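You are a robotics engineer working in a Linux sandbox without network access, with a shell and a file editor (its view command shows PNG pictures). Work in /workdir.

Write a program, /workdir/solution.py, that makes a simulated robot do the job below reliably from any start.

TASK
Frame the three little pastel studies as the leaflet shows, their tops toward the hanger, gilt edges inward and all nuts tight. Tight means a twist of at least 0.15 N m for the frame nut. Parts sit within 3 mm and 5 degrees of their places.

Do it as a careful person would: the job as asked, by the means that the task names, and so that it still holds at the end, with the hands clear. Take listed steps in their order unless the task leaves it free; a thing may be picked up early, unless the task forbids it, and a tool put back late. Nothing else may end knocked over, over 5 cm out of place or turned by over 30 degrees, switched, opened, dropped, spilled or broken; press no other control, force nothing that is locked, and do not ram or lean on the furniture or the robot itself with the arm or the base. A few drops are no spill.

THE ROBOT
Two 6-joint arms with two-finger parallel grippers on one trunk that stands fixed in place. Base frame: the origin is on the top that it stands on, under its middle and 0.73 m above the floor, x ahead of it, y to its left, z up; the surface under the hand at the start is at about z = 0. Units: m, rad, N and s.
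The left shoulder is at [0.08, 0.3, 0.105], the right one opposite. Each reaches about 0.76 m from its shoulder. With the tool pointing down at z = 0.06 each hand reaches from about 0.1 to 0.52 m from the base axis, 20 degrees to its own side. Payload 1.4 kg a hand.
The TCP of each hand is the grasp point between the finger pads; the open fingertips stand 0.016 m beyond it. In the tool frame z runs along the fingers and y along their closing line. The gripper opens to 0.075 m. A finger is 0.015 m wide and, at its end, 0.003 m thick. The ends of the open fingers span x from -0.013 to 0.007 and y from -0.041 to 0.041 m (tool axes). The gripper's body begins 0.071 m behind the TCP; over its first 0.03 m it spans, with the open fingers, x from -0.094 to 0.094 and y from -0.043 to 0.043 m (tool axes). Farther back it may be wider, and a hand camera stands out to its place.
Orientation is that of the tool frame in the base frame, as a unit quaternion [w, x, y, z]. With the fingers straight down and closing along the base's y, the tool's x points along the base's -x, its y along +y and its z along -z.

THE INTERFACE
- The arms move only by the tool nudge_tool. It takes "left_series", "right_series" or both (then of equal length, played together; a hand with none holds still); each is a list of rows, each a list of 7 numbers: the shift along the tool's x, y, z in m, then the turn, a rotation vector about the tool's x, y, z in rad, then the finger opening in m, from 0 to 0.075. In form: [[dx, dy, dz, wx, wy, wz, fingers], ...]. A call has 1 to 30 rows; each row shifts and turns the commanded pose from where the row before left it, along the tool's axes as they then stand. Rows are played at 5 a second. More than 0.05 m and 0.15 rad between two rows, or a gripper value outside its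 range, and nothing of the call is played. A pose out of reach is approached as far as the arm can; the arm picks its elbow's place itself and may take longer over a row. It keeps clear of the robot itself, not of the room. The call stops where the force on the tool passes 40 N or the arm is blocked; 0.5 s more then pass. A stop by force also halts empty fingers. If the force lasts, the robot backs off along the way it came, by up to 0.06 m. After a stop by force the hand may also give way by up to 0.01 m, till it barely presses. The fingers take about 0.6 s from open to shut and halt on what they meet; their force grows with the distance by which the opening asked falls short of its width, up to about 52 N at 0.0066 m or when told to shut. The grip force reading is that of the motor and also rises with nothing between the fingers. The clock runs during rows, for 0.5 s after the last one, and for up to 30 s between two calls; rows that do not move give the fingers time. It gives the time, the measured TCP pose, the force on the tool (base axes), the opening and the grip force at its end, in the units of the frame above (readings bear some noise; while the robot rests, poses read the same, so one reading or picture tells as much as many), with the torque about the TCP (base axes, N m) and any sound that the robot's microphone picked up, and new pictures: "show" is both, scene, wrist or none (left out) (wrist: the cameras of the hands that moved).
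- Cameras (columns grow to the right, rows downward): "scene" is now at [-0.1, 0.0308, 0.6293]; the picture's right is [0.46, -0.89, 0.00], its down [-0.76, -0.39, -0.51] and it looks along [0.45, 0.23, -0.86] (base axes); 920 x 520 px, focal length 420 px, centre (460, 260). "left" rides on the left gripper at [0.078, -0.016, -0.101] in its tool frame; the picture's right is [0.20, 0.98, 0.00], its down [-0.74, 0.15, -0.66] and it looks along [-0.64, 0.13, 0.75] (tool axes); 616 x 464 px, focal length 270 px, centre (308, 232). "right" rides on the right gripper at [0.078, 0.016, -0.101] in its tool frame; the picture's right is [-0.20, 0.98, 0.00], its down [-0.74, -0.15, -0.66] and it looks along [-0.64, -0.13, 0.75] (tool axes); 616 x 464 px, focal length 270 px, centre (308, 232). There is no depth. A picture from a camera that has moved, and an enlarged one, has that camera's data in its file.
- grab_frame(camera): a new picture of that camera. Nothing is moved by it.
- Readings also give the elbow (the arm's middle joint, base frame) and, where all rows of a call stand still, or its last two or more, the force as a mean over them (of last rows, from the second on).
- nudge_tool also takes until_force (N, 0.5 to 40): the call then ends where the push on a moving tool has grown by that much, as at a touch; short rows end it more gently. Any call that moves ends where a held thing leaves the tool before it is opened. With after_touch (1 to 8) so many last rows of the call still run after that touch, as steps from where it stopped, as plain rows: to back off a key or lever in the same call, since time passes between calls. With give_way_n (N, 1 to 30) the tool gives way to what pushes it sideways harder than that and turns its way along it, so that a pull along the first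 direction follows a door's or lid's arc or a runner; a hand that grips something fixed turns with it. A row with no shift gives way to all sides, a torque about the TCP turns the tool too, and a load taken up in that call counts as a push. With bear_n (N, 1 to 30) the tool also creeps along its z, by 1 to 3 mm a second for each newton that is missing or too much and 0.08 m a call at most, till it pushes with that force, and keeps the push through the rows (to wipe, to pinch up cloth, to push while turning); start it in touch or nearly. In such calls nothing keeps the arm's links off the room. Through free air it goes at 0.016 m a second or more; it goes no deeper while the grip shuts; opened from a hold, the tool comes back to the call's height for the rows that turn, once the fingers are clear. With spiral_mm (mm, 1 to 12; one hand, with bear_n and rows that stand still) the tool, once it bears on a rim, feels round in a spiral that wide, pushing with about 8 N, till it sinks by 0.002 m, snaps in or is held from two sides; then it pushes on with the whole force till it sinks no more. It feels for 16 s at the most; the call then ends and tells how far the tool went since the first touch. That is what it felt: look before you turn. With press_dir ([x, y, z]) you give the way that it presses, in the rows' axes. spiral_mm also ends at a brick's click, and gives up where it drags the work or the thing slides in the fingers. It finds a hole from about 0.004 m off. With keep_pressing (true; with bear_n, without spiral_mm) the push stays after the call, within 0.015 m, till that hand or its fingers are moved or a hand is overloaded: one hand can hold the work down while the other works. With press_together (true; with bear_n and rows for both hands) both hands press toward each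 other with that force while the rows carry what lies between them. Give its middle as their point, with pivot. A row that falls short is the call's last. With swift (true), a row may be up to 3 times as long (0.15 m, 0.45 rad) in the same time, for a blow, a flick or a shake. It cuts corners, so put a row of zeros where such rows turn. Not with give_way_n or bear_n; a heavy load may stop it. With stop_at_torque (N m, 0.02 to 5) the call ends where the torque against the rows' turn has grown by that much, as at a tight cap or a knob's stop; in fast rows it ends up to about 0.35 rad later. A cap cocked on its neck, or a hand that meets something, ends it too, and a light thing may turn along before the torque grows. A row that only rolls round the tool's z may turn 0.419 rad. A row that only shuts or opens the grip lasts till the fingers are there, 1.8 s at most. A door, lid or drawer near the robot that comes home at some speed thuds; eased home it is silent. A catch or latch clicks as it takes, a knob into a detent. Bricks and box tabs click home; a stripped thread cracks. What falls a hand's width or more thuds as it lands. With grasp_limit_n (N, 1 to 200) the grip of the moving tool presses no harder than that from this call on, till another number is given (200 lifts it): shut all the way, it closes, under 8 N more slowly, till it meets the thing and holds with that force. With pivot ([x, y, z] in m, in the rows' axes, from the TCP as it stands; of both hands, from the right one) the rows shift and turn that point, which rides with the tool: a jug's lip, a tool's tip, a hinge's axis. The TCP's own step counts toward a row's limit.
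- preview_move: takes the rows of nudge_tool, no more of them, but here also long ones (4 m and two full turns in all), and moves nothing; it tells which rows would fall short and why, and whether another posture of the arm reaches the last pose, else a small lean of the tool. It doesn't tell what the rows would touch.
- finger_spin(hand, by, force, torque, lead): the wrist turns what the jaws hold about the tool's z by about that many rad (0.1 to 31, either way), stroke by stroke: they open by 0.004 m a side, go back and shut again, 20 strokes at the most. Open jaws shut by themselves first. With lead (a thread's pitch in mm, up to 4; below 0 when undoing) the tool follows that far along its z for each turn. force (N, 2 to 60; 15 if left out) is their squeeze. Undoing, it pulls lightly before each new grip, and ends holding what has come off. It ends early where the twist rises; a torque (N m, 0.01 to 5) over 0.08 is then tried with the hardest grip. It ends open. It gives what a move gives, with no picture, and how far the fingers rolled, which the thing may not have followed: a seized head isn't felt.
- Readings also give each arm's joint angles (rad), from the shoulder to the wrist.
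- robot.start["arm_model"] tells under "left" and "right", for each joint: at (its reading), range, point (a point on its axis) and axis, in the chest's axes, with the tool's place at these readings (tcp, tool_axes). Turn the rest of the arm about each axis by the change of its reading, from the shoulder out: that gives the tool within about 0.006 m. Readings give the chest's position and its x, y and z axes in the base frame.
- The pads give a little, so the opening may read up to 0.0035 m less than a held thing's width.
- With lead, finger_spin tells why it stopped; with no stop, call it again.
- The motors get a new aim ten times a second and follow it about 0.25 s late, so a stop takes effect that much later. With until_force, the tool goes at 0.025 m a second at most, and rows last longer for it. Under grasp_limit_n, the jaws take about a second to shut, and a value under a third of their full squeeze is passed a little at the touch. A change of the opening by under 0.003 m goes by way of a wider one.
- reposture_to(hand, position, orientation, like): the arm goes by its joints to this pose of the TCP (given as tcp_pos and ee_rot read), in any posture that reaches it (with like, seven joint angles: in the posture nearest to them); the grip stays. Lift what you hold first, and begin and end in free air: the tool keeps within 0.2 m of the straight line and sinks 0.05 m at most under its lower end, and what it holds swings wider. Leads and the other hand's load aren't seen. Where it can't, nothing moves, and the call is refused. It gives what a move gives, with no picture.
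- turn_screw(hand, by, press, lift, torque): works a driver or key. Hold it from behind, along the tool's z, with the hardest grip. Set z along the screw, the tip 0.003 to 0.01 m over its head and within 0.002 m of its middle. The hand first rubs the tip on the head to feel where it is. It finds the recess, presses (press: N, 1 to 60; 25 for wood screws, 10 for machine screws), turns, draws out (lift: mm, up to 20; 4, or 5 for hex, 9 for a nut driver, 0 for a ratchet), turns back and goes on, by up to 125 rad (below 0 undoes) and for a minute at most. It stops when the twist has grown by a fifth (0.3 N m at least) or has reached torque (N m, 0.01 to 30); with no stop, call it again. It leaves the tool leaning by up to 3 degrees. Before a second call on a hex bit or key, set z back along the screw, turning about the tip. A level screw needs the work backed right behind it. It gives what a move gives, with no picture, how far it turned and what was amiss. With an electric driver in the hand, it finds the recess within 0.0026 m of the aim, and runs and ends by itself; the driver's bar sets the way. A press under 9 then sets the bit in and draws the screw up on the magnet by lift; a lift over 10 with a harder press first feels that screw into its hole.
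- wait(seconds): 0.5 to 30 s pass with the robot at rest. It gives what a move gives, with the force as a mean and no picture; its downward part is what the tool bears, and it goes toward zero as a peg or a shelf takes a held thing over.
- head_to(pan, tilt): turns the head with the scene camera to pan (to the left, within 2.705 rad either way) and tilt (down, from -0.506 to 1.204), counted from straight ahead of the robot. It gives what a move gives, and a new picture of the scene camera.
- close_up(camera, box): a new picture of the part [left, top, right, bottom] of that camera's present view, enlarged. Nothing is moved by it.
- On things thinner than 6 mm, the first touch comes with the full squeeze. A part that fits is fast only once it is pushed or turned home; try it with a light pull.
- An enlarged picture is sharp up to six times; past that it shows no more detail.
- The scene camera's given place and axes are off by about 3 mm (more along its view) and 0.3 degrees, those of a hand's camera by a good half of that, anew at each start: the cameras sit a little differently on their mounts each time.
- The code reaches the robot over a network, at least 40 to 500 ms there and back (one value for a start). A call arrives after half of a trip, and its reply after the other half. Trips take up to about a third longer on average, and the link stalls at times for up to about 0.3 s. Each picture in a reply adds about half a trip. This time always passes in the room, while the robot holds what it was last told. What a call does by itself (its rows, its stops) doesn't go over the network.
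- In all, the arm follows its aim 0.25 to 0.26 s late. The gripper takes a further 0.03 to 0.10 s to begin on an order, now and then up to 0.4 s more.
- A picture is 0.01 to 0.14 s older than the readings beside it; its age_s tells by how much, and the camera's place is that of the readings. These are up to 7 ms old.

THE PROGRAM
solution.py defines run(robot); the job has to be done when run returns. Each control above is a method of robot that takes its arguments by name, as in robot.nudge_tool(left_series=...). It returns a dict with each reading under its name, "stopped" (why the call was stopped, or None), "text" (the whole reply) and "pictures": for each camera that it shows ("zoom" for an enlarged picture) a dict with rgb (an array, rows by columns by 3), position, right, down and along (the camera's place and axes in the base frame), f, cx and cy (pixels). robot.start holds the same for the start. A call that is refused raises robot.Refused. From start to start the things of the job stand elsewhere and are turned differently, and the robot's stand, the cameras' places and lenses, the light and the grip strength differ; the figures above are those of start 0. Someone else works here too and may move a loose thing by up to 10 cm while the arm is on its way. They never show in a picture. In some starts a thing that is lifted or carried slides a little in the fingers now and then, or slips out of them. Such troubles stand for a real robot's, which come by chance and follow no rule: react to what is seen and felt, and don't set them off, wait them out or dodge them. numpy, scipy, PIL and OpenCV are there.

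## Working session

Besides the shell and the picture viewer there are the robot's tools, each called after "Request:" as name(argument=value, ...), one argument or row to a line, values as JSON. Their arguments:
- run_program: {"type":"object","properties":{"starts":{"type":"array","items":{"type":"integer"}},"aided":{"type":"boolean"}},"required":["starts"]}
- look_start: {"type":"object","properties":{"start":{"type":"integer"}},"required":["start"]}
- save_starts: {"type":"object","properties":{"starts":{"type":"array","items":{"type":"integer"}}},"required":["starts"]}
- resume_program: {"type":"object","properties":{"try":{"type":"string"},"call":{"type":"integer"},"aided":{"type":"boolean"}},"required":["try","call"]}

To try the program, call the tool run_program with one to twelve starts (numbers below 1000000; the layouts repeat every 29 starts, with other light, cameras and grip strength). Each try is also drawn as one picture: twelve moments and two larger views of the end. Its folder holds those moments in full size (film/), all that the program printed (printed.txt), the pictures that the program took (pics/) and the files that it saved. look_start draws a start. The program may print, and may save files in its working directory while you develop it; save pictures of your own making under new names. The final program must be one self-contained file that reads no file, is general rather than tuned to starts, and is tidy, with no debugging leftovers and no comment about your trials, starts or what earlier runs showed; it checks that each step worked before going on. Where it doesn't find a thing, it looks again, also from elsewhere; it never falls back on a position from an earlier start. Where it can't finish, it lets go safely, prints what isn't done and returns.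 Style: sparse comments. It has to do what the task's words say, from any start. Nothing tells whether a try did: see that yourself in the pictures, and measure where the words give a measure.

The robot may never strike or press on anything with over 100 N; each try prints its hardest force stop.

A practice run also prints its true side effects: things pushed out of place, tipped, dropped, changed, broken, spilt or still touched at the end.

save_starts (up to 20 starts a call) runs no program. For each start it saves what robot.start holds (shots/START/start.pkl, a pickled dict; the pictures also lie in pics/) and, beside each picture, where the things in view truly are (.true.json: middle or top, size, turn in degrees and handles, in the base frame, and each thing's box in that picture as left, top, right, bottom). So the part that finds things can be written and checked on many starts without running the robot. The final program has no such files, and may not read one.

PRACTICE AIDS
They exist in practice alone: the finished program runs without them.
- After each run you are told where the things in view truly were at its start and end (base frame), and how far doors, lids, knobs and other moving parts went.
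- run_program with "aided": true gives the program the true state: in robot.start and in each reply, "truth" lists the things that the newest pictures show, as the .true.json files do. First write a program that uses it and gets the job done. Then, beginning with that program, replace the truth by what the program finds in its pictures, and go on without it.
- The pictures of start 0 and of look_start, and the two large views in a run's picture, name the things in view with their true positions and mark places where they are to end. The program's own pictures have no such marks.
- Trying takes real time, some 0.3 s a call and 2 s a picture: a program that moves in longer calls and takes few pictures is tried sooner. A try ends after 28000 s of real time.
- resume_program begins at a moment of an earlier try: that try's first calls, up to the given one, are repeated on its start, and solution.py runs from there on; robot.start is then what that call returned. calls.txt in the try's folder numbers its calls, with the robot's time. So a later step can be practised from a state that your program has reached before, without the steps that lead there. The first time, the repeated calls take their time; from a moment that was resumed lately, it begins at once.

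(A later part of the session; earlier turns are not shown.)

```bash
cd /workdir; cat src/h_bench.py; sed -n 1,200p src/i_plan.py
```

```text
# ---------------------------------------------------------------- keeping track of the table

KIT = [(BACK, '')] + [(shape, '') for shape in (LONG_SPACER, LONG_MOULDING, SHORT_MOULDING, SHORT_SPACER) for _ in range(2)]
KIT += [(STUDY, name) for name in PAINTINGS] + [(GLAZING, '')] + [(NUT, '')] * 4
HEAD_VIEWS = [(0.25, 0.85), (0.1, 0.75), (0.45, 0.95)]
SWAY = np.array([[0, 0, 0], [1, 0, 0], [-1, 0, 0], [0, 1, 0], [0, -1, 0], [0.7, 0.7, 0], [-0.7, -0.7, 0],
                 [0.7, -0.7, 0], [-0.7, 0.7, 0], [0, 0, 0]])
WHITE_SPOTS = np.array([[x, y, BOARD] for x in (-108, -37, 37, 108) for y in range(-50, 51, 10)]) * MM


class Bench:
    """Where everything is, as the head's and the hand's camera tell."""

    def __init__(self, robot):
        self.robot, self.hand = robot, Hand(robot)
        self.parts = [Body(shape, None, name) for shape, name in KIT]
        self.back, self.leaflet, self.rest = self.parts[0], Body(LEAFLET, None), Body(REST, None)
        self.head = self.wide = self.white = self.held = self.area = None
        self.parking = np.r_[-1.0, self.hand.q[1:]]

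    def known(self, without=()):
        return [b for b in self.parts + [self.leaflet, self.rest] if b.local is not None and b not in without]

    def spare(self):
        return [b for b in self.parts[1:] if not b.seated]

    def corners(self):
        return np.vstack([carry(b.pose, b.shape.corners) for b in self.parts])

    def agreement(self, body):
        return agreement([b for b in self.known() if b.rides(body)])

    def relief(self, *without):
        return Relief([b for b in self.known() if not any(b.rides(w) for w in without if w)], self.hand.chain.foot)

    def turn_head(self, pan, tilt):
        picture = self.robot.head_to(pan=pan, tilt=tilt)['pictures']['scene']
        self.head = Body(None, camera_pose(picture), 'head')
        self.wide = View(picture, self.head)

    def zoom(self, X, margin=12 * MM):
        """An enlarged picture of the points X by the head's camera."""
        uv = self.wide.project(np.vstack([X + margin * d for d in np.vstack([np.eye(3), -np.eye(3)])]))
        size = np.array(self.wide.rgb.shape[1::-1])
        half = size / 2 * np.clip((np.ptp(uv, axis=0) / size).max(), 1 / 6, 1)
        centre = np.clip((uv.min(0) + uv.max(0)) / 2, half, size - half)
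        reply = self.robot.close_up(camera='scene', box=[int(v) for v in np.r_[centre - half, centre + half]])
        return View(reply['pictures']['zoom'], self.head, blockers=self.hand.lumps())

    def wrist_view(self, picture=None):
        picture = picture or self.robot.grab_frame(camera='left')['pictures']['left']
        hand = self.hand
        return View(picture, hand.body, hand.lens, [(hand.body, fingers(hand.width) + [PALM], 2 * MM)])

    def tiles(self):
        (near, far), sides = TABLE
        cuts = np.linspace(near + 0.04, far - 0.02, 4)
        return [self.zoom(np.array([[x, y * 0.85, 0.02] for x in ends for y in sides])) for ends in zip(cuts, cuts[1:])]

    def find(self, views, wanted, rises=()):
        """Searches the whole table for the bodies wanted, also that much higher up; returns those that it doesn't find."""
        for b in wanted:
            b.parent = b.local = None
        overhead = Overhead(views, [b for b in [self.leaflet] if b.local is not None])
        for (shape, name), group in itertools.groupby(wanted, lambda b: (b.shape, b.name)):
            group = list(group)
            if shape is STUDY and self.white is None:
                continue
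            heights = [MAT + REST.size[2] * (shape is GLAZING)] + [MAT + rise for rise in rises]
            for trial in search(overhead, group[0], self.known([self.rest]), heights, self.white, 6 + 2 * len(group)):
                foreign = self.area is not None and self.inside(trial.pose[:3, 3]) < -0.1
                if group and not foreign and all(overlap(trial, b) < 0.3 for b in self.known([self.rest])):
                    body = group.pop(0)
                    body.askew = trial.askew or abs(trial.pose[2, 3] - heights[0]) > 2.5 * MM
                    body.pose = trial.pose
            if shape is BACK and not group:
                self.white = colour_at(views, carry(self.back.pose, WHITE_SPOTS), [])
        return [b for b in wanted if b.local is None]

    def strays(self, views):
        """The loose things that the views don't show where they are thought to be."""
        things = [b for b in [self.back] + self.spare() if b.local is not None]
        before = [b.local for b in things]
        fit(views, self.known([self.leaflet]), self.known(), {b: lying(1.5 * MM, 0.7 * DEG) for b in things}, 4 * MM)
        for b, local in zip(things, before):
            b.local = local
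        return [b for b in things for support, seen in [self.agreement(b)] if support < 0.5 and seen > 0.1 * b.shape.weight.sum()]

    def survey_again(self):
        """With the arm out of the way, searches for whatever is lost or has moved."""
        for attempt, (pan, tilt) in enumerate(HEAD_VIEWS[:1] + HEAD_VIEWS[::-1]):
            if attempt:
                self.turn_head(pan, tilt)
            views = self.tiles()
            if attempt:
                fit(views, self.known([self.leaflet]), self.known(), {self.head: loose(4 * MM, 0.35 * DEG)}, 12 * MM, 1000)
            strays = self.strays(views)
            if self.back in strays:
                whole = Body(merged(self.back, [b for b in self.parts if b.seated]), None)
                found = search(Overhead(views, [self.leaflet]), whole, [self.leaflet], [MAT])
                self.back.pose = flat(*found[0].pose[:2, 3], MAT, yaw_of(found[0].pose)) if found else self.back.pose
                strays = self.strays(views)
            lost = [b for b in self.spare() if b in strays or b.local is None]
            missing = self.find(views, lost, np.array([10, 20, 33, 47]) * MM) + [self.back] * (self.back in strays)
            for b in lost:
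                if b.local is not None and not b.askew:
                    b.local[2, 3] = MAT + REST.size[2] * (b.shape is GLAZING)
                    self.refit(b, lying(3 * MM, 1 * DEG), views, 5 * MM)
            if not missing:
                return
        raise Trouble('not found: ' + ', '.join(b.name for b in missing))

    def first_survey(self):
        start_q, start_view = self.hand.q, self.wrist_view(self.robot.start['pictures']['left'])
        self.hand.play([self.parking])
        for pan, tilt in HEAD_VIEWS:
            self.turn_head(pan, tilt)
            views = self.tiles()
            missing = self.find([self.wide], [self.leaflet]) + self.find(views, self.parts)
            if not missing:
                break
        else:
            raise Trouble('not found: ' + ', '.join(b.name for b in missing))
        for b in self.parts:
            b.local[2, 3], b.askew = MAT + REST.size[2] * (b.shape is GLAZING), False
        priors = {b: lying(6 * MM, 2 * DEG) for b in self.parts}
        fit(views, self.parts, self.known(), {self.head: loose(4 * MM, 0.35 * DEG), **priors}, 5 * MM)
        fit([self.wide], [self.leaflet], [self.leaflet], {self.leaflet: lying(6 * MM, 1 * DEG)}, 12 * MM, 200)
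        self.rest.pose = raised(next(b for b in self.parts if b.shape is GLAZING).pose, -REST.size[2])
        self.refit(self.rest, lying(4 * MM, 1.5 * DEG), views, 8 * MM)
        self.mark_area()
        q, self.hand.q = self.hand.q, start_q
        self.look(views=[start_view])
        self.hand.q = q
        self.hand.body.pose = self.hand.calibration.pose(q)

    def mark_area(self):
        """The parts were laid out within a rectangle that is square to the leaflet; there is mat all over it."""
        axes = about_z(yaw_of(self.leaflet.pose))[:2, :2]
        corners = self.corners()[:, :2] @ axes
        self.area = axes, corners.min(0), corners.max(0)

    def inside(self, X):
        """How far the points X are within that rectangle."""
        axes, low, high = self.area
        return np.minimum(X[..., :2] @ axes - low, high - X[..., :2] @ axes).min(-1)

    def look(self, free=None, views=None):
        """Fits the hand, and the bodies in free {body: covariance}, to views; the first is by the hand's camera."""
        hand, free = self.hand, free or {}
        views = views or [self.wrist_view()]
        parts = self.known([self.leaflet])
        still = [b for b in parts if not b.rides(hand.body)]
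        doubt = hand.calibration.doubt(hand.q)
        reach = min(3.5 * np.sqrt(doubt[:3, :3].trace() / 3 + doubt[3:, 3:].trace() * 0.003), 35 * MM)
        for way in SWAY:  # a lone nut is found only from nearby
            hand.body.pose = hand.calibration.pose(hand.q)
            hand.body.pose = moved(hand.pose, views[0].pose[:3, :3] @ way * 9 * MM)
            cov = fit(views[:1], still, self.known(), {hand.body: doubt}, reach, int(reach / MM) ** 2 * 6)
            support, seen = agreement(still)
            if support > 0.75 or seen > 70:
                break
        if free:
            doubt = 25 * cov + loose(1 * MM, 0.3 * DEG)
            spread = max(np.sqrt(c[0, 0] + c[5, 5] * b.shape.size[0] ** 2 / 4) for b, c in free.items())
            reach = np.clip(2.5 * spread, 4 * MM, 30 * MM)
            cov = fit(views, parts, self.known(), {hand.body: doubt, **free}, reach, int(reach / MM) ** 2 * 10)
        support, seen = agreement(still)
        if support > 0.65 and seen > 25:
            hand.calibration.learn(hand.q, hand.pose, cov[:6, :6])
        hand.body.pose = hand.calibration.pose(hand.q)
        return support, cov

    def refit(self, body, doubt, views, reach):
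        fit(views, [body], self.known(), {body: doubt}, reach, int(reach / MM) ** 2 * 10)

    def study(self, body, doubt):
        """Fits body to pictures by both cameras."""
        return self.look({body: doubt}, [self.wrist_view(), self.zoom(carry(body.pose, body.shape.corners))])
# ---------------------------------------------------------------- where parts go and how to hold them

DOWN = np.diag([-1.0, 1.0, -1.0])
FINGER_END = np.array([[6, 0, 17], [-3, 0, 17], [-14, 0, 2]]) * MM
PAD = np.array([0, 0, 10 * MM])
BACK_OFF = frame(None, [0, 0, -32 * MM])
BITE, SHEET_OPENING, SHEET_TILT = 18 * MM, 28 * MM, 4 * DEG
NUT_OPENING, STROKE = 38 * MM, np.arange(119, -120, -7) * DEG
HOOK = 22 * MM


class Slot:
    """A place on the back. entry is the height over it at which the part first meets its guide."""

    def __init__(self, stage, shape, x, y, z, yaw, entry, name=''):
        self.stage, self.shape, self.name, self.entry = stage, shape, name or shape.name, entry * MM
        turns = range(0, 360, {NUT: 20, LONG_SPACER: 180, SHORT_SPACER: 180, GLAZING: 180}.get(shape, 360))
        self.poses = np.array([flat(x * MM, y * MM, z * MM, (yaw + t) * DEG) for t in turns])
        self.part, self.tight, self.turns = None, shape is not NUT, 0.0

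    @property
    def done(self):
        return self.part is not None and self.tight

    @property
    def ledge(self):
        """The height at which the part may catch on the end of the studs' thread."""
        return self.entry - (STUD_TOP - THREAD_END) * MM


def make_slots():
    slots = [Slot(0, STUDY, x, 0, BOARD - POCKET_DEPTH, 0, POCKET_DEPTH, name) for name, x in POCKETS.items()]
    slots += [Slot(1, LONG_SPACER, 0, y, BOARD, 0, STUD_TOP - BOARD) for y in both(68)]
    slots += [Slot(2, SHORT_SPACER, x, 0, BOARD, 90, PIN_TOP - BOARD) for x in both(125)]
    slots += [Slot(3, GLAZING, 0, 0, 30, 0, STUD_TOP - 30)]
    slots += [Slot(4, LONG_MOULDING, 0, y, 33, 180 * (y > 0), STUD_TOP - 33) for y in both(68)]
    slots += [Slot(5, SHORT_MOULDING, x, 0, 33, np.sign(x) * 90, STUD_TOP - 40) for x in both(125)]
    return slots + [Slot(6, NUT, x, y, 47, 0, STUD_TOP - 47) for x, y in STUDS]


def girth(shape):
    return shape.size[{STUDY: 0, GLAZING: 2}.get(shape, 1)]


def marks_of(shape):
    """The points of a part that have to meet their places."""
    return shape.holes if len(shape.holes) else shape.corners[shape.corners[:, 2] == 0]


def sole_of(shape):
    """Points that cover a part's footprint, just off the ground."""
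    return np.unique((part_skin(shape) * [1, 1, 0] / (4 * MM)).round(), axis=0) * 4 * MM + 3 * MM * UP


def hanging(pose, marks, heights):
    """pose, raised and tipped so that its marks are about that much higher."""
    z, along, across = np.linalg.lstsq(np.c_[np.ones(len(marks)), marks[:, :2]], heights, rcond=None)[0]
    return pose @ frame(turn([across, -along, 0]), z * UP)


def straddle(shape, yaw, along, pitch, roll=0.0):
    """The hand across a part, with the lower finger's end just over the part's underside."""
    R = spin(0, roll) @ spin(1, pitch) @ DOWN
    lowest = (FINGER_END @ R.T)[:, 2].min() - abs(np.sin(roll)) * girth(shape) / 2
    p = np.array([along, 0, 0]) - R @ PAD
    p[2] = (4.5 * MM if shape in (STUDY, NUT) else 3 * MM) - lowest - abs(roll) * 15 * MM
    return flat(0, 0, 0, yaw) @ frame(R, p)


def pinch(yaw, along, slant, flip, tilt):
    """The hand on a long edge of the glazing, tilted along that edge."""
    edge = np.array([along, GLAZING.size[1] / 2, GLAZING.size[2] / 2])
    z, y = np.array([np.sin(slant), -np.cos(slant), 0]), UP * flip
    level = frame(np.c_[np.cross(y, z), y, z], edge + (BITE - FINGER_END[0, 2]) * z)
    return flat(0, 0, 0, yaw) @ swung(level, [tilt, 0, 0], edge + BITE / 2 * z)


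class Grips:
    """Hand poses in a part's frame, as it is taken and as it is then held, and what speaks against each."""

    def __init__(self, taken, held, costs):
        self.taken, self.held, self.costs = np.array(taken), np.array(held), np.array(costs)

    def __getitem__(self, some):
        return Grips(self.taken[some], self.held[some], self.costs[some])

    def best(self, count):
        return self[np.argsort(self.costs)[:count]]


@functools.lru_cache(None)
def grips(shape, dragging=False):
    if shape is GLAZING:
        options = np.array(list(itertools.product((0, 180), range(-60, 61, 30), range(-40, 41, 10), both(1), range(15, 36, 5))))
        poses = [[pinch(yaw * DEG, along * MM, slant * DEG, flip, t * DEG) for t in (tilt, 0)]
                 for yaw, along, slant, flip, tilt in options]
        return Grips(*zip(*poses), np.square(options / [1, 40, 50, 1, 30])[:, [1, 2, 4]].sum(1))
    if shape is STUDY:
        options = [(yaw, 0, pitch, roll) for yaw in (90, 270) for pitch in (-10, 0, 10) for roll in range(-12, 13, 3)]
    elif shape is NUT:
        pitches = range(-35, 36, 5) if dragging else range(-15, 16, 5)
        options = [(yaw, -pitch / 10, pitch, 0) for yaw in range(0, 360, 15) for pitch in pitches]
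    else:
        reach = shape.size[0] / MM / 2 - (10 if shape in (LONG_SPACER, SHORT_SPACER) else 37)
        reach = reach if dragging else min(reach, 40)
        options = [(yaw, along, pitch, 0) for yaw in (0, 180) for along in np.linspace(-reach, reach, 11 if dragging else 7)
                   for pitch in range(-45, 46, 5)]
    poses = np.array([straddle(shape, yaw * DEG, along * MM, pitch * DEG, roll * DEG) for yaw, along, pitch, roll in options])
    costs = [(along / (150 if dragging else 40)) ** 2 + (pitch / 25) ** 2 + abs(roll) / 8 for _, along, pitch, roll in options]
    X = spread_over(poses, skin([PALM, LENS, STRUT], 8 * MM))
    return Grips(poses, poses, costs)[np.min([solid.distance(X) for solid in shape.solids], 0).min(1) > 5 * MM]


def awkward(part, options):
    """Whether part, with these grips open to it, had better be dragged elsewhere before it is taken up."""
    return part.shape is not GLAZING and options.costs.min(initial=np.inf) > 2.5


def releases(slot):
    """The poses on the back in which a part may be let go, and what speaks against each."""
    if slot.shape is STUDY:
        angles = np.array([s * a for a in range(4, 33, 4) for s in both(1)])
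        corners = [np.array([-np.sign(a), 1, 0]) * STUDY.size / 2 for a in angles]
        tips = [swung(np.eye(4), [-2.5 * DEG, -a * DEG, 0], corner) for a, corner in zip(angles, corners)]
        return slot.poses[0] @ tips, (np.abs(angles) - 4) / 20
    return slot.poses, np.zeros(len(slot.poses))


def tipped(held, angle, reach):
    """The glazing in its own frame, with the side of the hand at held lifted about a line that far beyond its middle."""
    side = np.sign(held[1, 3])
    return swung(np.eye(4), [side * angle, 0, 0], np.array([0, -side * reach, 0]))


def leaning(shape, held):
    """How a part goes on the studs: the glazing with its far edge first."""
    return tipped(held, SHEET_TILT, shape.holes[:, 1].max()) if shape is GLAZING else np.eye(4)


class Planner:
    def __init__(self, bench):
        self.bench, self.hand = bench, bench.hand
        self.rng, self.whim = np.random.default_rng(1), 0.01

    def bearing(self, X):
        """The direction in which the arm's foot sees the points X."""
        away = X - self.hand.chain.foot
        return np.arctan2(away[..., 1], away[..., 0])

    def homeward(self, part):
        """A shift that brings a far part nearer to the arm's foot."""
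        away = (part.pose[:3, 3] - self.hand.chain.foot) * [1, 1, 0]
        return -unit(away) * np.clip(norm(away) - 0.5, 0, 0.1)

    def strain(self, *poses):
        """0 where the hand reaches all the poses with ease, infinite where it misses one."""
        ease = np.min([self.hand.calibration.ease(M) for M in poses], 0)
        return np.where(ease > 0, 2 * (1 - ease) ** 2, np.inf)

    def fits(self, relief, poses, opening):
        tips, rest = relief.hand(poses, opening)
        return (tips > -0.5 * MM) & (rest > 3 * MM)

    def opening_for(self, relief, pose, shape):
        """The widest sensible opening with which the hand gets to pose, or None."""
        for spare in (18 * MM, 12 * MM, 7 * MM):
            opening = SHEET_OPENING if shape is GLAZING else min(girth(shape) + spare, 75 * MM)
            if self.fits(relief, np.array([pose, pose @ BACK_OFF]), opening).all():
                return opening

    def takeable(self, part, dragging=False, without=None):
        """The grips that the arm reaches and has room for."""
        options = grips(part.shape, dragging)
        picks = part.pose @ options.taken
        options = Grips(options.taken, options.held, options.costs + self.strain(picks, picks @ BACK_OFF))
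        options = options[np.isfinite(options.costs)]
        if not len(options.costs):
            return options
        relief, picks = self.bench.relief(part, without), part.pose @ options.taken
        opening = SHEET_OPENING if part.shape is GLAZING else girth(part.shape) + 7 * MM
        return options[self.fits(relief, picks, opening) & self.fits(relief, picks @ BACK_OFF, opening)]

    def placings(self, slot, options, backs):
        """For each pose of the back, each release and each grip: the hand's pose and its cost."""
        places, costs = releases(slot)
        hands = backs[:, None, None] @ (places[:, None] @ [leaning(slot.shape, M) @ M for M in options.held])
        return hands, self.strain(hands, raised(hands, slot.entry + 12 * MM)) + options.costs + costs[:, None]

    def placing(self, slot, part):
        """The best way to bring part to slot: cost, grip and the release on the back; or None."""
        options = self.takeable(part)
        if not len(options.costs):
            return None
        hands, costs = (v[0] for v in self.placings(slot, options, self.bench.back.pose[None]))
        order = np.argsort(costs + self.whim * self.rng.random(costs.shape), axis=None)[:min(100, np.isfinite(costs).sum())]
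        relief = self.bench.relief(part) if len(order) else None
        for r, g in zip(*np.unravel_index(order, costs.shape)):
            if self.fits(relief, raised(hands[r, g], 8 * MM * (part.shape is GLAZING)), girth(part.shape) + 6 * MM):
                return costs[r, g], options[g], releases(slot)[0][r] @ leaning(part.shape, options.held[g])
```

```bash
cd /workdir; sed -n 200,404p src/i_plan.py
```

```text
    def circling(self, slot, backs):
        """For each pose of the back: the upright hand at the nut in slot, turned step by step."""
        centres = (backs @ slot.poses[0])[:, :3, 3]
        hands = np.tile(straddle(NUT, 0, 0, 0), (len(backs), len(STROKE), 1, 1))
        hands[..., :3, :3] = spin(2, self.bearing(centres)[:, None] + STROKE) @ DOWN
        hands[..., :3, 3] += centres[:, None]
        return hands

    def stroke(self, slot):
        """The hand's poses for the longest good stroke that tightens the nut in slot; or None."""
        hands = self.circling(slot, self.bench.back.pose[None])[0]
        costs, relief = self.strain(hands, raised(hands, 20 * MM)), self.bench.relief(slot.part)
        tips, rest = relief.hand(hands, NUT_OPENING)
        costs[(tips < 0) | (rest < 12 * MM)] = np.inf
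        runs = [((costs[k:k + n] - 1.8).sum(), k, n) for n in range(12, 26) for k in range(len(hands) - n + 1)]
        cost, k, n = min(runs)
        return hands[k:k + n] if np.isfinite(cost) else None

    def poke(self, spot, part):
        """The best pose of the shut hand with its tip on spot, or None."""
        options = np.array(list(itertools.product(range(0, 360, 15), range(-55, 66, 5)))) * DEG
        poses = spin(2, self.bearing(spot)) @ spin(1, -options[:, 1]) @ spin(2, options[:, 0]) @ DOWN
        poses = np.array([frame(R) for R in poses])
        ends = spread_over(poses, hand_skin(0)[0])
        poses[:, :3, 3] = spot - np.take_along_axis(ends, ends[..., 2].argmin(1)[:, None, None], 1)[:, 0]
        costs = self.strain(poses, raised(poses, 20 * MM)) + options[:, 1] ** 2 + 0.2 * wrap(options[:, 0]) ** 2
        relief = self.bench.relief(part)
        for k in np.argsort(costs)[:min(60, np.isfinite(costs).sum())]:
            if self.fits(relief, raised(poses[k], 1 * MM), 0):
                return poses[k]

    def raking(self, nut):
        """How to draw a far nut nearer with the flat of a finger: the hand's pose behind it and the stroke; or None."""
        relief, centre, ways = self.bench.relief(nut), nut.pose[:3, 3], []
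        for angle, pitch, side in itertools.product(range(-60, 61, 10), range(46, 61, 2), both(1)):
            heading = spin(2, self.bearing(centre) + angle * DEG)
            R = heading @ spin(1, -pitch * DEG) @ spin(2, side * np.pi / 2) @ DOWN
            tip = centre + heading @ [HOOK, 0, NUT.size[2] - 2 * MM]
            pose = frame(R, tip - R @ [-1 * MM, side * 3 * MM, FINGER_END[0, 2]])
            cost = self.strain(pose, raised(pose, 15 * MM)) + (pitch / 25) ** 2 + (angle / 40) ** 2
            ways += [(cost - length / 40, pose, -length * MM * heading[:, 0]) for length in (70, 45, 25) if np.isfinite(cost)]
        for cost, pose, stroke in sorted(ways, key=lambda way: way[0]):
            soles = spread_over(between(nut.pose, moved(nut.pose, stroke), 6 * MM), sole_of(NUT))
            hands = raised(between(moved(pose, stroke), pose), -5 * MM)
            if relief.above(soles).min() > 0 and self.fits(relief, hands, 0).all():
                return pose, stroke

    def slide_for(self, load, handles, worth, checked):
        """How to slide load to a better pose: the part to hold, the grip and the end pose; or None.

        worth rates many poses roughly, checked rates one with all that may stand in the way."""
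        relief, start, sole = self.bench.relief(load), load.pose, sole_of(load.shape)
        steps = self.rng.uniform(-1, 1, (6000, 3)) * [0.35, 0.2, 2.0] * self.rng.uniform(0, 1, (6000, 3)) ** 1.5
        ends = np.array([moved(start, [x, y, 0, 0, 0, a * (load.shape is not NUT)]) for x, y, a in steps])
        ends = ends[self.bench.inside(spread_over(ends, load.shape.corners)).min(1) > -10 * MM]
        ends = ends[self.bench.inside(ends[:, :3, 3]) > 20 * MM]
        ends = np.array(list(itertools.islice((M for M in ends if relief.above(carry(M, sole)) > 0), 700)) or [start])
        effort = np.array([norm(gap(start, M) * [1, 1, 0, 0, 0, load.shape.size[0] / 2]) for M in ends])
        rough, now = worth(ends), min(worth(start[None])[0], checked(start))
        choices = [(part, self.takeable(part, True)) for part in handles]
        best, tried = (0, None), 0
        for k in np.argsort(effort - rough):
            if rough[k] - effort[k] - now <= best[0] or tried > 25:
                break
            way = between(start, ends[k], 6 * MM)
            if relief.above(spread_over(way, sole), False).min() < 0:
                continue
            cost, part, grip = min((self.handle_for(load, part, options, way, relief) for part, options in choices),
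                                   key=lambda r: r[0])
            if rough[k] - effort[k] - now - 0.05 * cost > best[0]:
                tried += 1
                gain = min(rough[k], checked(ends[k])) - effort[k] - now - 0.05 * cost
                best = max(best, (gain, (part, grip, ends[k])), key=lambda r: r[0])
        return best[1]

    def handle_for(self, load, part, options, way, relief):
        """The best grip on part to lead load along way; one that has to twist little is better."""
        hands = way[::-4, None] @ (inv(load.pose) @ part.pose @ options.held)
        d, spread = gap(load.pose, way[-1]), norm(load.shape.size[:2]) / 3.6
        arms = hands[..., :3, 3] - way[::-4, None, :3, 3]
        twist = (spread ** 2 * d[5] - np.cross(arms, d[:3])[..., 2]) / np.hypot(norm(d[:3]), spread * d[5])
        costs = options.costs + self.strain(hands).max(0) + (np.abs(twist).max(0) / 0.06) ** 2
        for g in np.argsort(costs)[:min(12, np.isfinite(costs).sum())]:
            if self.fits(relief, hands[:, g], girth(part.shape) + 7 * MM).all():
                return costs[g], part, options[g]
        return np.inf, None, None

    def fetching(self, part, slots):
        """A slide that brings part to where it can be taken up for one of the slots."""
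        options = grips(part.shape)
        costs = np.min([self.placings(slot, options, self.bench.back.pose[None])[1][0].min(0) for slot in slots], 0)
        options = Grips(options.taken, options.held, costs) if np.isfinite(costs).any() else options
        options = options.best(40)
        relief, opening = self.bench.relief(part), girth(part.shape) + 12 * MM

        def worth(poses, checked=False):
            picks = poses[:, None] @ options.taken
            costs = self.strain(picks, picks @ BACK_OFF) + options.costs
            if checked:
                costs[~(self.fits(relief, picks, opening) & self.fits(relief, picks @ BACK_OFF, opening))] = np.inf
            cost, far = costs.min(1), norm(poses[:, :2, 3] - self.hand.chain.foot[:2])
            return np.where(np.isfinite(cost), 3 - 0.2 * np.minimum(cost, 8), -3 * np.abs(far - 0.35))

        return self.slide_for(part, [part], worth, lambda pose: worth(pose[None], True)[0])

    def shifting(self, slots, handles):
        """A slide of the back after which as many of the slots as may be can be filled, in their order."""
        bench, start = self.bench, self.bench.back.pose
        parts = {slot: [p for p in bench.spare() if p.name == slot.name] for slot in slots}
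        options = {part: self.takeable(part, without=bench.back) for part in bench.spare()}
        far = {part: self.takeable(part, True, bench.back) for part, some in options.items() if awkward(part, some)}
        outline = Relief([b for b in bench.parts if b.rides(bench.back)])

        def tally(cost_of):
            worth, alive = 0, True
            for _, group in itertools.groupby(slots, lambda slot: slot.stage):
                costs = np.array([cost_of(slot) for slot in group])
                worth = worth + (alive * np.isfinite(costs) * (1 - 0.08 * np.minimum(costs, 8))).sum(0)
                alive = alive & np.isfinite(costs).all(0)
                if not np.any(alive):
                    break
            return worth

        def blocked(part, some, backs):
            """For each pose of the back and each grip: whether the back is in the way of the hand or of what it drags."""
            X = spread_over(part.pose @ some.taken, hand_skin(30)[1])
            X = np.take_along_axis(X, np.argsort(X[..., 2])[:, :400:6, None], 1)
            if part in far:
                X = np.hstack([X, np.tile(carry(part.pose, sole_of(part.shape)[::20]), (len(X), 1, 1))])
                X = np.hstack([X + self.homeward(part) * share for share in (0, 0.5, 1)])
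            return np.array([outline.above(spread_over(start @ inv(M), X)) for M in backs]) < 2 * MM

        def rough_cost(slot, backs):
            if slot.shape is NUT:
                hands = self.circling(slot, backs)
                return np.sort(self.strain(hands, raised(hands, 20 * MM)))[:, :18].mean(1)
            part = max(parts[slot], key=lambda p: len(options[p].costs))
            some = (grips(slot.shape) if part in far else options[part]).best(100)
            costs = self.placings(slot, some, backs)[1].min(1)
            costs[blocked(part, far[part].best(20), backs).all(1) if part in far else blocked(part, some, backs)] = np.inf
            return costs.min(1, initial=np.inf)

        def draggable(part):
            some = self.takeable(part, True)
            return len(some.costs) and not blocked(part, some, [bench.back.pose]).all() or part.shape is NUT and self.raking(part)

        def exact_cost(slot):
            if slot.shape is NUT:
                way = self.stroke(slot)
                return (25 - len(way)) / 6 if way is not None and (slot.part or any(map(draggable, parts[slot]))) else np.inf
            ways = [self.placing(slot, part) for part in parts[slot]]
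            return min([np.inf] + [way[0] for way in ways if way] + [2.0 for p in parts[slot] if p in far and draggable(p)])

        def checked(back):
            bench.back.pose = back
            worth = tally(exact_cost)
            bench.back.pose = start
            return worth

        return self.slide_for(bench.back, handles, lambda backs: tally(lambda slot: rough_cost(slot, backs)), checked)

    def lifted(self, q, height):
        """The angles nearest to q that have the hand at least that high."""
        calibration, chain = self.hand.calibration, self.hand.chain
        M = calibration.model(calibration.x, q)
        M[2, 3] = max(M[2, 3], height)
        for _ in range(6):
            q, stretch = calibration.solve(M)
            M[:2, 3] -= unit(M[:2, 3] - chain.foot[:2]) * max(8 * MM - stretch, 0)
        return np.clip(q, chain.low + 2 * DEG, chain.high - 2 * DEG)

    def headroom(self, relief, a, b, opening, load, wide):
        """The least clearance of hand and load between the angles a and b."""
        calibration = self.hand.calibration
        line = np.linspace(a, b, int(norm(b - a) / 0.035) + 2)
        poses, own = calibration.model(calibration.x, line), calibration.elbow_room(line)
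        if own.min() < min(own[0], own[-1], 0) - 2 * MM:
            return -1.0
        if wide:
            poses[:, 2, 3] -= 0.035 * norm(poses[:, :2, 3] - self.hand.chain.foot[:2]) ** 2  # the arm trails when lifting
        tips, rest = hand_skin(int(round(opening / MM)))
        near = tips if load is None else np.vstack([tips, carry(load.local, part_skin(load.shape))])
        near, rest = spread_over(poses, near), spread_over(poses, rest)
        strays = near[..., 2].min() - MAT - 10 * MM if wide else np.inf  # a flat part may have been moved into the way
        return min(relief.above(near, wide).min(), relief.above(rest).min(), strays)

    def route(self, goal, opening):
        """Joint angles that lead over everything to the angles goal, as low as is safe."""
        load, start = self.bench.held, self.hand.q
        relief, best = self.bench.relief(load), (-np.inf, None)
        middle = self.hand.calibration.solve(frame(DOWN, self.hand.chain.foot + [0.28, -0.03, 0]))[0]
        middle[5] = (start[5] + goal[5]) / 2
        for detour in ([], [middle]):
            for height in np.arange(0.04, 0.22, 0.012):
                path = [start] + [self.lifted(q, height) for q in [start] + detour + [goal]] + [goal]
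                ends = min(self.headroom(relief, a, b, opening, load, False) for a, b in (path[:2], path[-2:]))
                room = min(self.headroom(relief, a, b, opening, load, True) for a, b in zip(path[1:-2], path[2:-1]))
                room = min(room - 10 * MM, ends + 1 * MM)
                if room > 0:
                    return path[1:]
                best = max(best, (room, path[1:]), key=lambda r: r[0])
        if best[0] < -12 * MM:
            raise Trouble('no free way')
        return best[1]
```

```bash
cd /workdir; sed -n 1,250p src/j_job.py
```

```text
# ---------------------------------------------------------------- the job

SLIDE = np.diag([1.5 * MM, 0.4 * MM, 1 * MM, 0.3 * DEG, 4 * DEG, 0.3 * DEG]) ** 2
SAG = np.diag([0, 0, 4 * MM, 0, 0, 0]) ** 2
TWIST, NUT_RUN, PITCH = 0.22, 5 * MM, 0.8 * MM
SEARCH = np.array([[x, y, 0] for x, y in ((0, 0), (0, 0), (0, 0), (1, 0), (-1, 0), (0, 1), (0, -1), (0, 0))]) * MM


class Job:
    def __init__(self, robot):
        self.bench = Bench(robot)
        self.hand, self.plan, self.slots = self.bench.hand, Planner(self.bench), make_slots()
        self.hold = self.origin = None

    def travel(self, goal, opening=None):
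        hand = self.hand
        hand.trim = np.zeros(6)
        wide = hand.width if self.bench.held else max(hand.width, opening or 0)
        path = self.plan.route(hand.calibration.joints(goal), wide)
        steps = [15 * MM] + [(22 if self.bench.held else 35) * MM] * (len(path) - 2) + [10 * MM]
        hand.must(path, opening, step=steps, still=3)

    def warm_up(self):
        """A few looks from safely high up, to learn the arm's errors."""
        hand = self.hand
        for yaw, pitch, reach in ((0, 0, 0.3), (-80, 0, 0.27), (0, 25, 0.45), (80, 0, 0.35)):
            spot = np.r_[hand.chain.foot[:2] + reach * np.array([0.97, -0.24]), 0.125]
            q = hand.calibration.joints(frame(spin(2, yaw * DEG) @ spin(1, -pitch * DEG) @ DOWN, spot))
            hand.must([q], still=3)
            self.bench.look()

    def reach_for(self, part, grip, load):
        """Brings the open fingers round part, which rides on load or is it."""
        bench, hand = self.bench, self.hand
        opening = self.plan.opening_for(bench.relief(part), part.pose @ grip.taken, part.shape)
        if not opening:
            raise Trouble(f'no room for the fingers at the {part.name}')
        self.travel(part.pose @ grip.taken @ BACK_OFF, opening)
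        bench.study(load, loose(5 * MM, 4 * DEG) if load.askew else lying(2 * MM, 1 * DEG))
        if bench.agreement(load)[0] < 0.55:
            raise Trouble(f'the {part.name} is not where it was')
        goal = part.pose @ grip.taken
        if part.shape is GLAZING:
            hand.settle(goal @ BACK_OFF, PAD[None], 1.5 * MM, 0, 4)
            hand.go(between(hand.pose, goal), step=8 * MM)
            hand.settle(goal, PAD[None], 1.5 * MM, 0, 3)
        else:
            hand.go(between(hand.pose, raised(goal, 4 * MM)), step=10 * MM)
            hand.settle(goal, PAD[None], 1.2 * MM, 4 * MM, 5)
        log('around', part.name, fd(gap(goal, hand.pose)))

    def scoop(self, sheet, grip):
        """Lifts the glazing's edge on the lower finger till it lies along the fingers."""
        hand = self.hand
        angle = 0.6 * norm(turn_of(grip.taken[:3, :3] @ grip.held[:3, :3].T))
        goal = sheet.pose @ tipped(grip.held, angle, REST.size[1] / 2) @ grip.held
        hand.go(between(hand.pose, raised(goal, 8 * MM)), step=6 * MM)
        hand.settle(goal, PAD[None], 3 * MM, 0, 3)
        log('scooped', fd(gap(goal, hand.pose))); truth('glaz')

    def take(self, part, grip, load=None):
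        """Shuts the fingers on part; load is what then comes along."""
        bench, hand, load = self.bench, self.hand, load or part
        self.reach_for(part, grip, load)
        if part.shape is GLAZING:
            self.scoop(part, grip)
        hand.grip(0)
        log('grip', part.name, hand.width, fd(gap(part.pose @ grip.held, hand.pose)))
        if abs(hand.width - girth(part.shape) + 1 * MM) > 4 * MM:
            raise Trouble(f'missed the {part.name}')
        if part.shape is GLAZING:
            part.pose = hand.pose @ inv(grip.held)
        elif part is load:
            bench.study(part, lying(1.5 * MM, 1 * DEG, 0.2 * MM, 0.1 * DEG))
        self.origin, load.askew = load.pose, False
        load.attach(hand.body)
        bench.held, self.hold = load, load.local

    def let_go(self, part, spare=7 * MM):
        """Opens the fingers and draws them out."""
        bench, hand = self.bench, self.hand
        if bench.held:
            bench.held.attach(None)
            bench.held = None
        hand.grip(girth(part.shape) + spare)
        away = hand.pose @ BACK_OFF
        if part.shape is GLAZING:
            # Sinking on the way out lowers the sheet's edge with the wedge of the lower finger.
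            away = raised(swung(away, 3 * DEG * unit(np.cross(UP, away[:3, 2])), away[:3, 3]), -7 * MM)
        hand.go(between(hand.pose, away), step=12 * MM)

    def slide(self, load, part, grip, end):
        """Holds part and leads load over the mat to end."""
        bench, hand = self.bench, self.hand
        self.take(part, grip, load)
        load.attach(None)
        bench.held = None
        hold = inv(part.pose) @ hand.pose
        last = np.inf
        for _ in range(10):
            load.pose = flat(*load.pose[:2, 3], MAT, yaw_of(load.pose))
            left = gap(load.pose, end)
            way = norm(left[:2]) + abs(left[5]) * load.shape.size[0] / 2
            log('sliding', load.name, fmt(load.pose), 'left', fd(left), hand.force, hand.torque, hand.width)
            if way < (5 if load is bench.back else 12) * MM or way > last - 1 * MM:
                break
            last = way
            leg = moved(load.pose, left * min(1, (0.05 if load is bench.back else 0.15) / way))
            before, aims = hand.pose, [M @ inv(load.pose) @ hand.pose for M in between(load.pose, leg)]
            hand.go([raised(M, (part.pose @ hold)[2, 3] - M[2, 3]) for M in aims], step=8 * MM)
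            load.pose = hand.pose @ inv(before) @ load.pose
            load.pose = flat(*load.pose[:2, 3], MAT, yaw_of(load.pose))
            bench.study(load, lying(3 * MM, 3 * DEG))
            if bench.agreement(load)[0] < 0.55 or abs(hand.width - girth(part.shape)) > 5 * MM:
                raise Trouble(f'the {load.name} did not follow')
        self.let_go(part)
        bench.study(load, lying(2 * MM, 1.5 * DEG))

    def rake(self, nut, hook, stroke):
        """Draws a nut over the mat with the shut fingers laid over its far edge."""
        bench, hand = self.bench, self.hand
        self.travel(raised(hook, 20 * MM), 0)
        offset = hook[:3, 3] - nut.pose[:3, 3]
        for rise in (10 * MM, 0):
            bench.study(nut, lying(2 * MM, 1 * DEG))
            if nut.support < 0.55:
                raise Trouble('the nut is not where it was')
            hook = frame(hook[:3, :3], nut.pose[:3, 3] + offset)
            hand.settle(raised(hook, 5 * MM), PAD[None], 2 * MM, rise, 7)
        log('over nut', fd(gap(hook, hand.pose)), hand.force)
        hand.go([raised(hook, -9 * MM)], step=3 * MM)
        log('on nut', fd(gap(hook, hand.pose)), hand.force)
        before = hand.pose[:3, 3]
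        hand.go(raised(between(hook, moved(hook, stroke)), -9 * MM), step=4 * MM)
        log('raked', fd(gap(moved(hook, stroke), hand.pose)), hand.force)
        nut.pose = moved(nut.pose, (hand.pose[:3, 3] - before) * [1, 1, 0])
        hand.trim = np.zeros(6)
        hand.go([raised(hand.pose, 35 * MM)], step=6 * MM, still=2)
        bench.study(nut, lying(6 * MM, 1 * DEG))
        log('nut', fmt(nut.pose), nut.support); truth('nut')
        if nut.support < 0.55:
            raise Trouble('the nut did not follow')

    def inspect(self, slot):
        """Measures the held part against the back with both cameras; the part may have slid in the fingers."""
        bench, part, back = self.bench, self.bench.held, self.bench.back
        spots = np.vstack([carry(part.pose, part.shape.corners), carry(back.pose @ slot.poses[0], part.shape.corners)])
        views = [bench.wrist_view(), bench.zoom(spots)]
        part.local = self.hold
        support, _ = bench.look({back: lying(2 * MM, 0.7 * DEG), part: loose(0.4 * MM, 0.25 * DEG)}, views)
        if support < 0.65:
            raise Trouble('lost sight of the frame')
        if part.support < 0.85:
            kept, agreed, part.local = part.local, part.support, self.hold
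            before = views[0].project(carry(part.pose, part.shape.corners))
            bench.refit(part, in_axes(self.hand.pose, SLIDE) + SAG, views, 20 * MM)
            pixels = norm(views[0].project(carry(part.pose, part.shape.corners)) - before).max()
            log('slip?', fd(gap(self.hold, part.local)), agreed, part.support, pixels)
            if part.support > agreed + 0.05 and pixels > 2.5:
                self.hold = part.local
            else:
                part.local, part.support = kept, agreed
        if part.support < 0.6:
            raise Trouble(f'lost sight of the {part.name} in the hand')

    def hand_for(self, place, height=0.0):
        """The hand's pose that has the held part that high over the pose place on the back."""
        return raised(self.bench.back.pose @ place, height) @ inv(self.bench.held.local)

    def offsets(self, place, height=0.0):
        """How far the held part's marks are from there."""
        part = self.bench.held
        marks = marks_of(part.shape)
        return carry(part.pose, marks) - carry(raised(self.bench.back.pose @ place, height), marks)

    def line_up(self, slot, place, height, tolerance):
        """From a little higher, brings the held part to that height over place."""
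        hand, part = self.hand, self.bench.held
        for attempt in range(3):
            hand.settle(self.hand_for(place, height), carry(part.local, marks_of(part.shape)), tolerance,
                        0 if attempt else 4 * MM, 5)
            before = self.offsets(place, height)
            if attempt and norm(surprise[:, :2]).max() < 1.5 * MM and norm(before[:, :2]).max() < 1.5 * tolerance:
                return
            self.inspect(slot)
            miss = self.offsets(place, height)
            surprise = miss - before
            log('lined up', mm(miss))
            if norm(miss[:, :2]).max() < tolerance and np.abs(miss[:, 2]).max() < 2 * MM:
                return

    def seat_study(self, slot, place):
        bench, hand, part = self.bench, self.hand, self.bench.held
        inward = np.sign(place[:3, 2] * [1, 1, 0])
        start = moved(place, -2 * MM * inward)
        self.line_up(slot, start, slot.entry + 3 * MM, 0.8 * MM)
        hand.go([self.hand_for(start, -1.5 * MM)], step=2 * MM)
        log('down', fd(gap(bench.back.pose @ place, part.pose)), hand.force)
        for push in (2.0, 3.5, 5.0):
            hand.go([self.hand_for(moved(place, push * MM * inward), -1.5 * MM)], step=1.5 * MM)
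            reached = (inv(bench.back.pose) @ part.pose)[:3, 3] - place[:3, 3]
            log('slid', fd(gap(bench.back.pose @ place, part.pose)), hand.force)
            if (reached * inward)[:2].min() > 0.3 * MM:
                break

    def touch_down(self, slot, place, shift, height, tolerance):
        """Lowers the held part, that far off place, onto its guides; returns how high over their tips it then is."""
        entry, aim = slot.entry, moved(place, shift)
        self.line_up(slot, aim, entry + height, tolerance)
        for depth in (8 * MM, 12 * MM):
            self.hand.go([self.hand_for(aim, entry - depth)], step=2.5 * MM)
            heights = self.offsets(place, entry)[:, 2]
            log('   read', mm(self.offsets(place, entry)))
            if heights.max() < -5 * MM and height < 5 * MM or heights.mean() > -1.5 * MM:
                break
        if slot.shape is NUT and heights.max() > -4 * MM and height < 5 * MM:
            self.shake_down(aim, entry - 7 * MM, entry - 9 * MM, 2.5 * MM)
            log('   swayed', mm(self.offsets(place, entry)))
        self.inspect(slot)
        log('   seen', mm(self.offsets(place, entry)))
        truth(slot.name)
        return self.offsets(place, entry)[:, 2].max()

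    def lift_off(self, camera, error):
        """Lifts the held part off a guide's tip, which has told how much farther from camera it is than was thought."""
        hand, part = self.hand, self.bench.held
        sight = unit(part.pose[:3, 3] - camera[:3, 3])
        part.pose = moved(part.pose, sight / max(-sight[2], 0.4) * error)
        self.hold, hand.trim = part.local, np.zeros(6)
        hand.go([raised(hand.pose, 8 * MM)], step=4 * MM)

    def engage(self, slot, place):
        """Lowers the held part till its holes have taken the guides."""
        bench, hand = self.bench, self.hand
        if slot.shape is NUT:
            # Only the hand's camera sees a nut; set down beside its bore, it feels the height of the stud.
            top = self.touch_down(slot, place, 5 * MM * (inv(bench.back.pose) @ hand.pose)[:3, 1], 8 * MM, 1.5 * MM)
            if top < -8 * MM:
                raise Trouble('the nut is not over its stud')
            self.lift_off(hand.pose @ hand.lens, top)
        for shift in SEARCH:
            top = self.touch_down(slot, place, shift, 3 * MM, (0.8 if slot.shape is NUT else 0.6) * MM)
            if top < -3.3 * MM:
                return
            self.lift_off(hand.pose @ hand.lens if slot.shape is NUT else bench.head.pose,
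                          0.7 * np.clip(top + 0.5 * MM, -3 * MM, 3 * MM))
        raise Trouble(f'the {slot.name} does not go on')

    def shake_down(self, place, start, end, width):
        """Lowers the held part while swaying it to and fro across its guides."""
```

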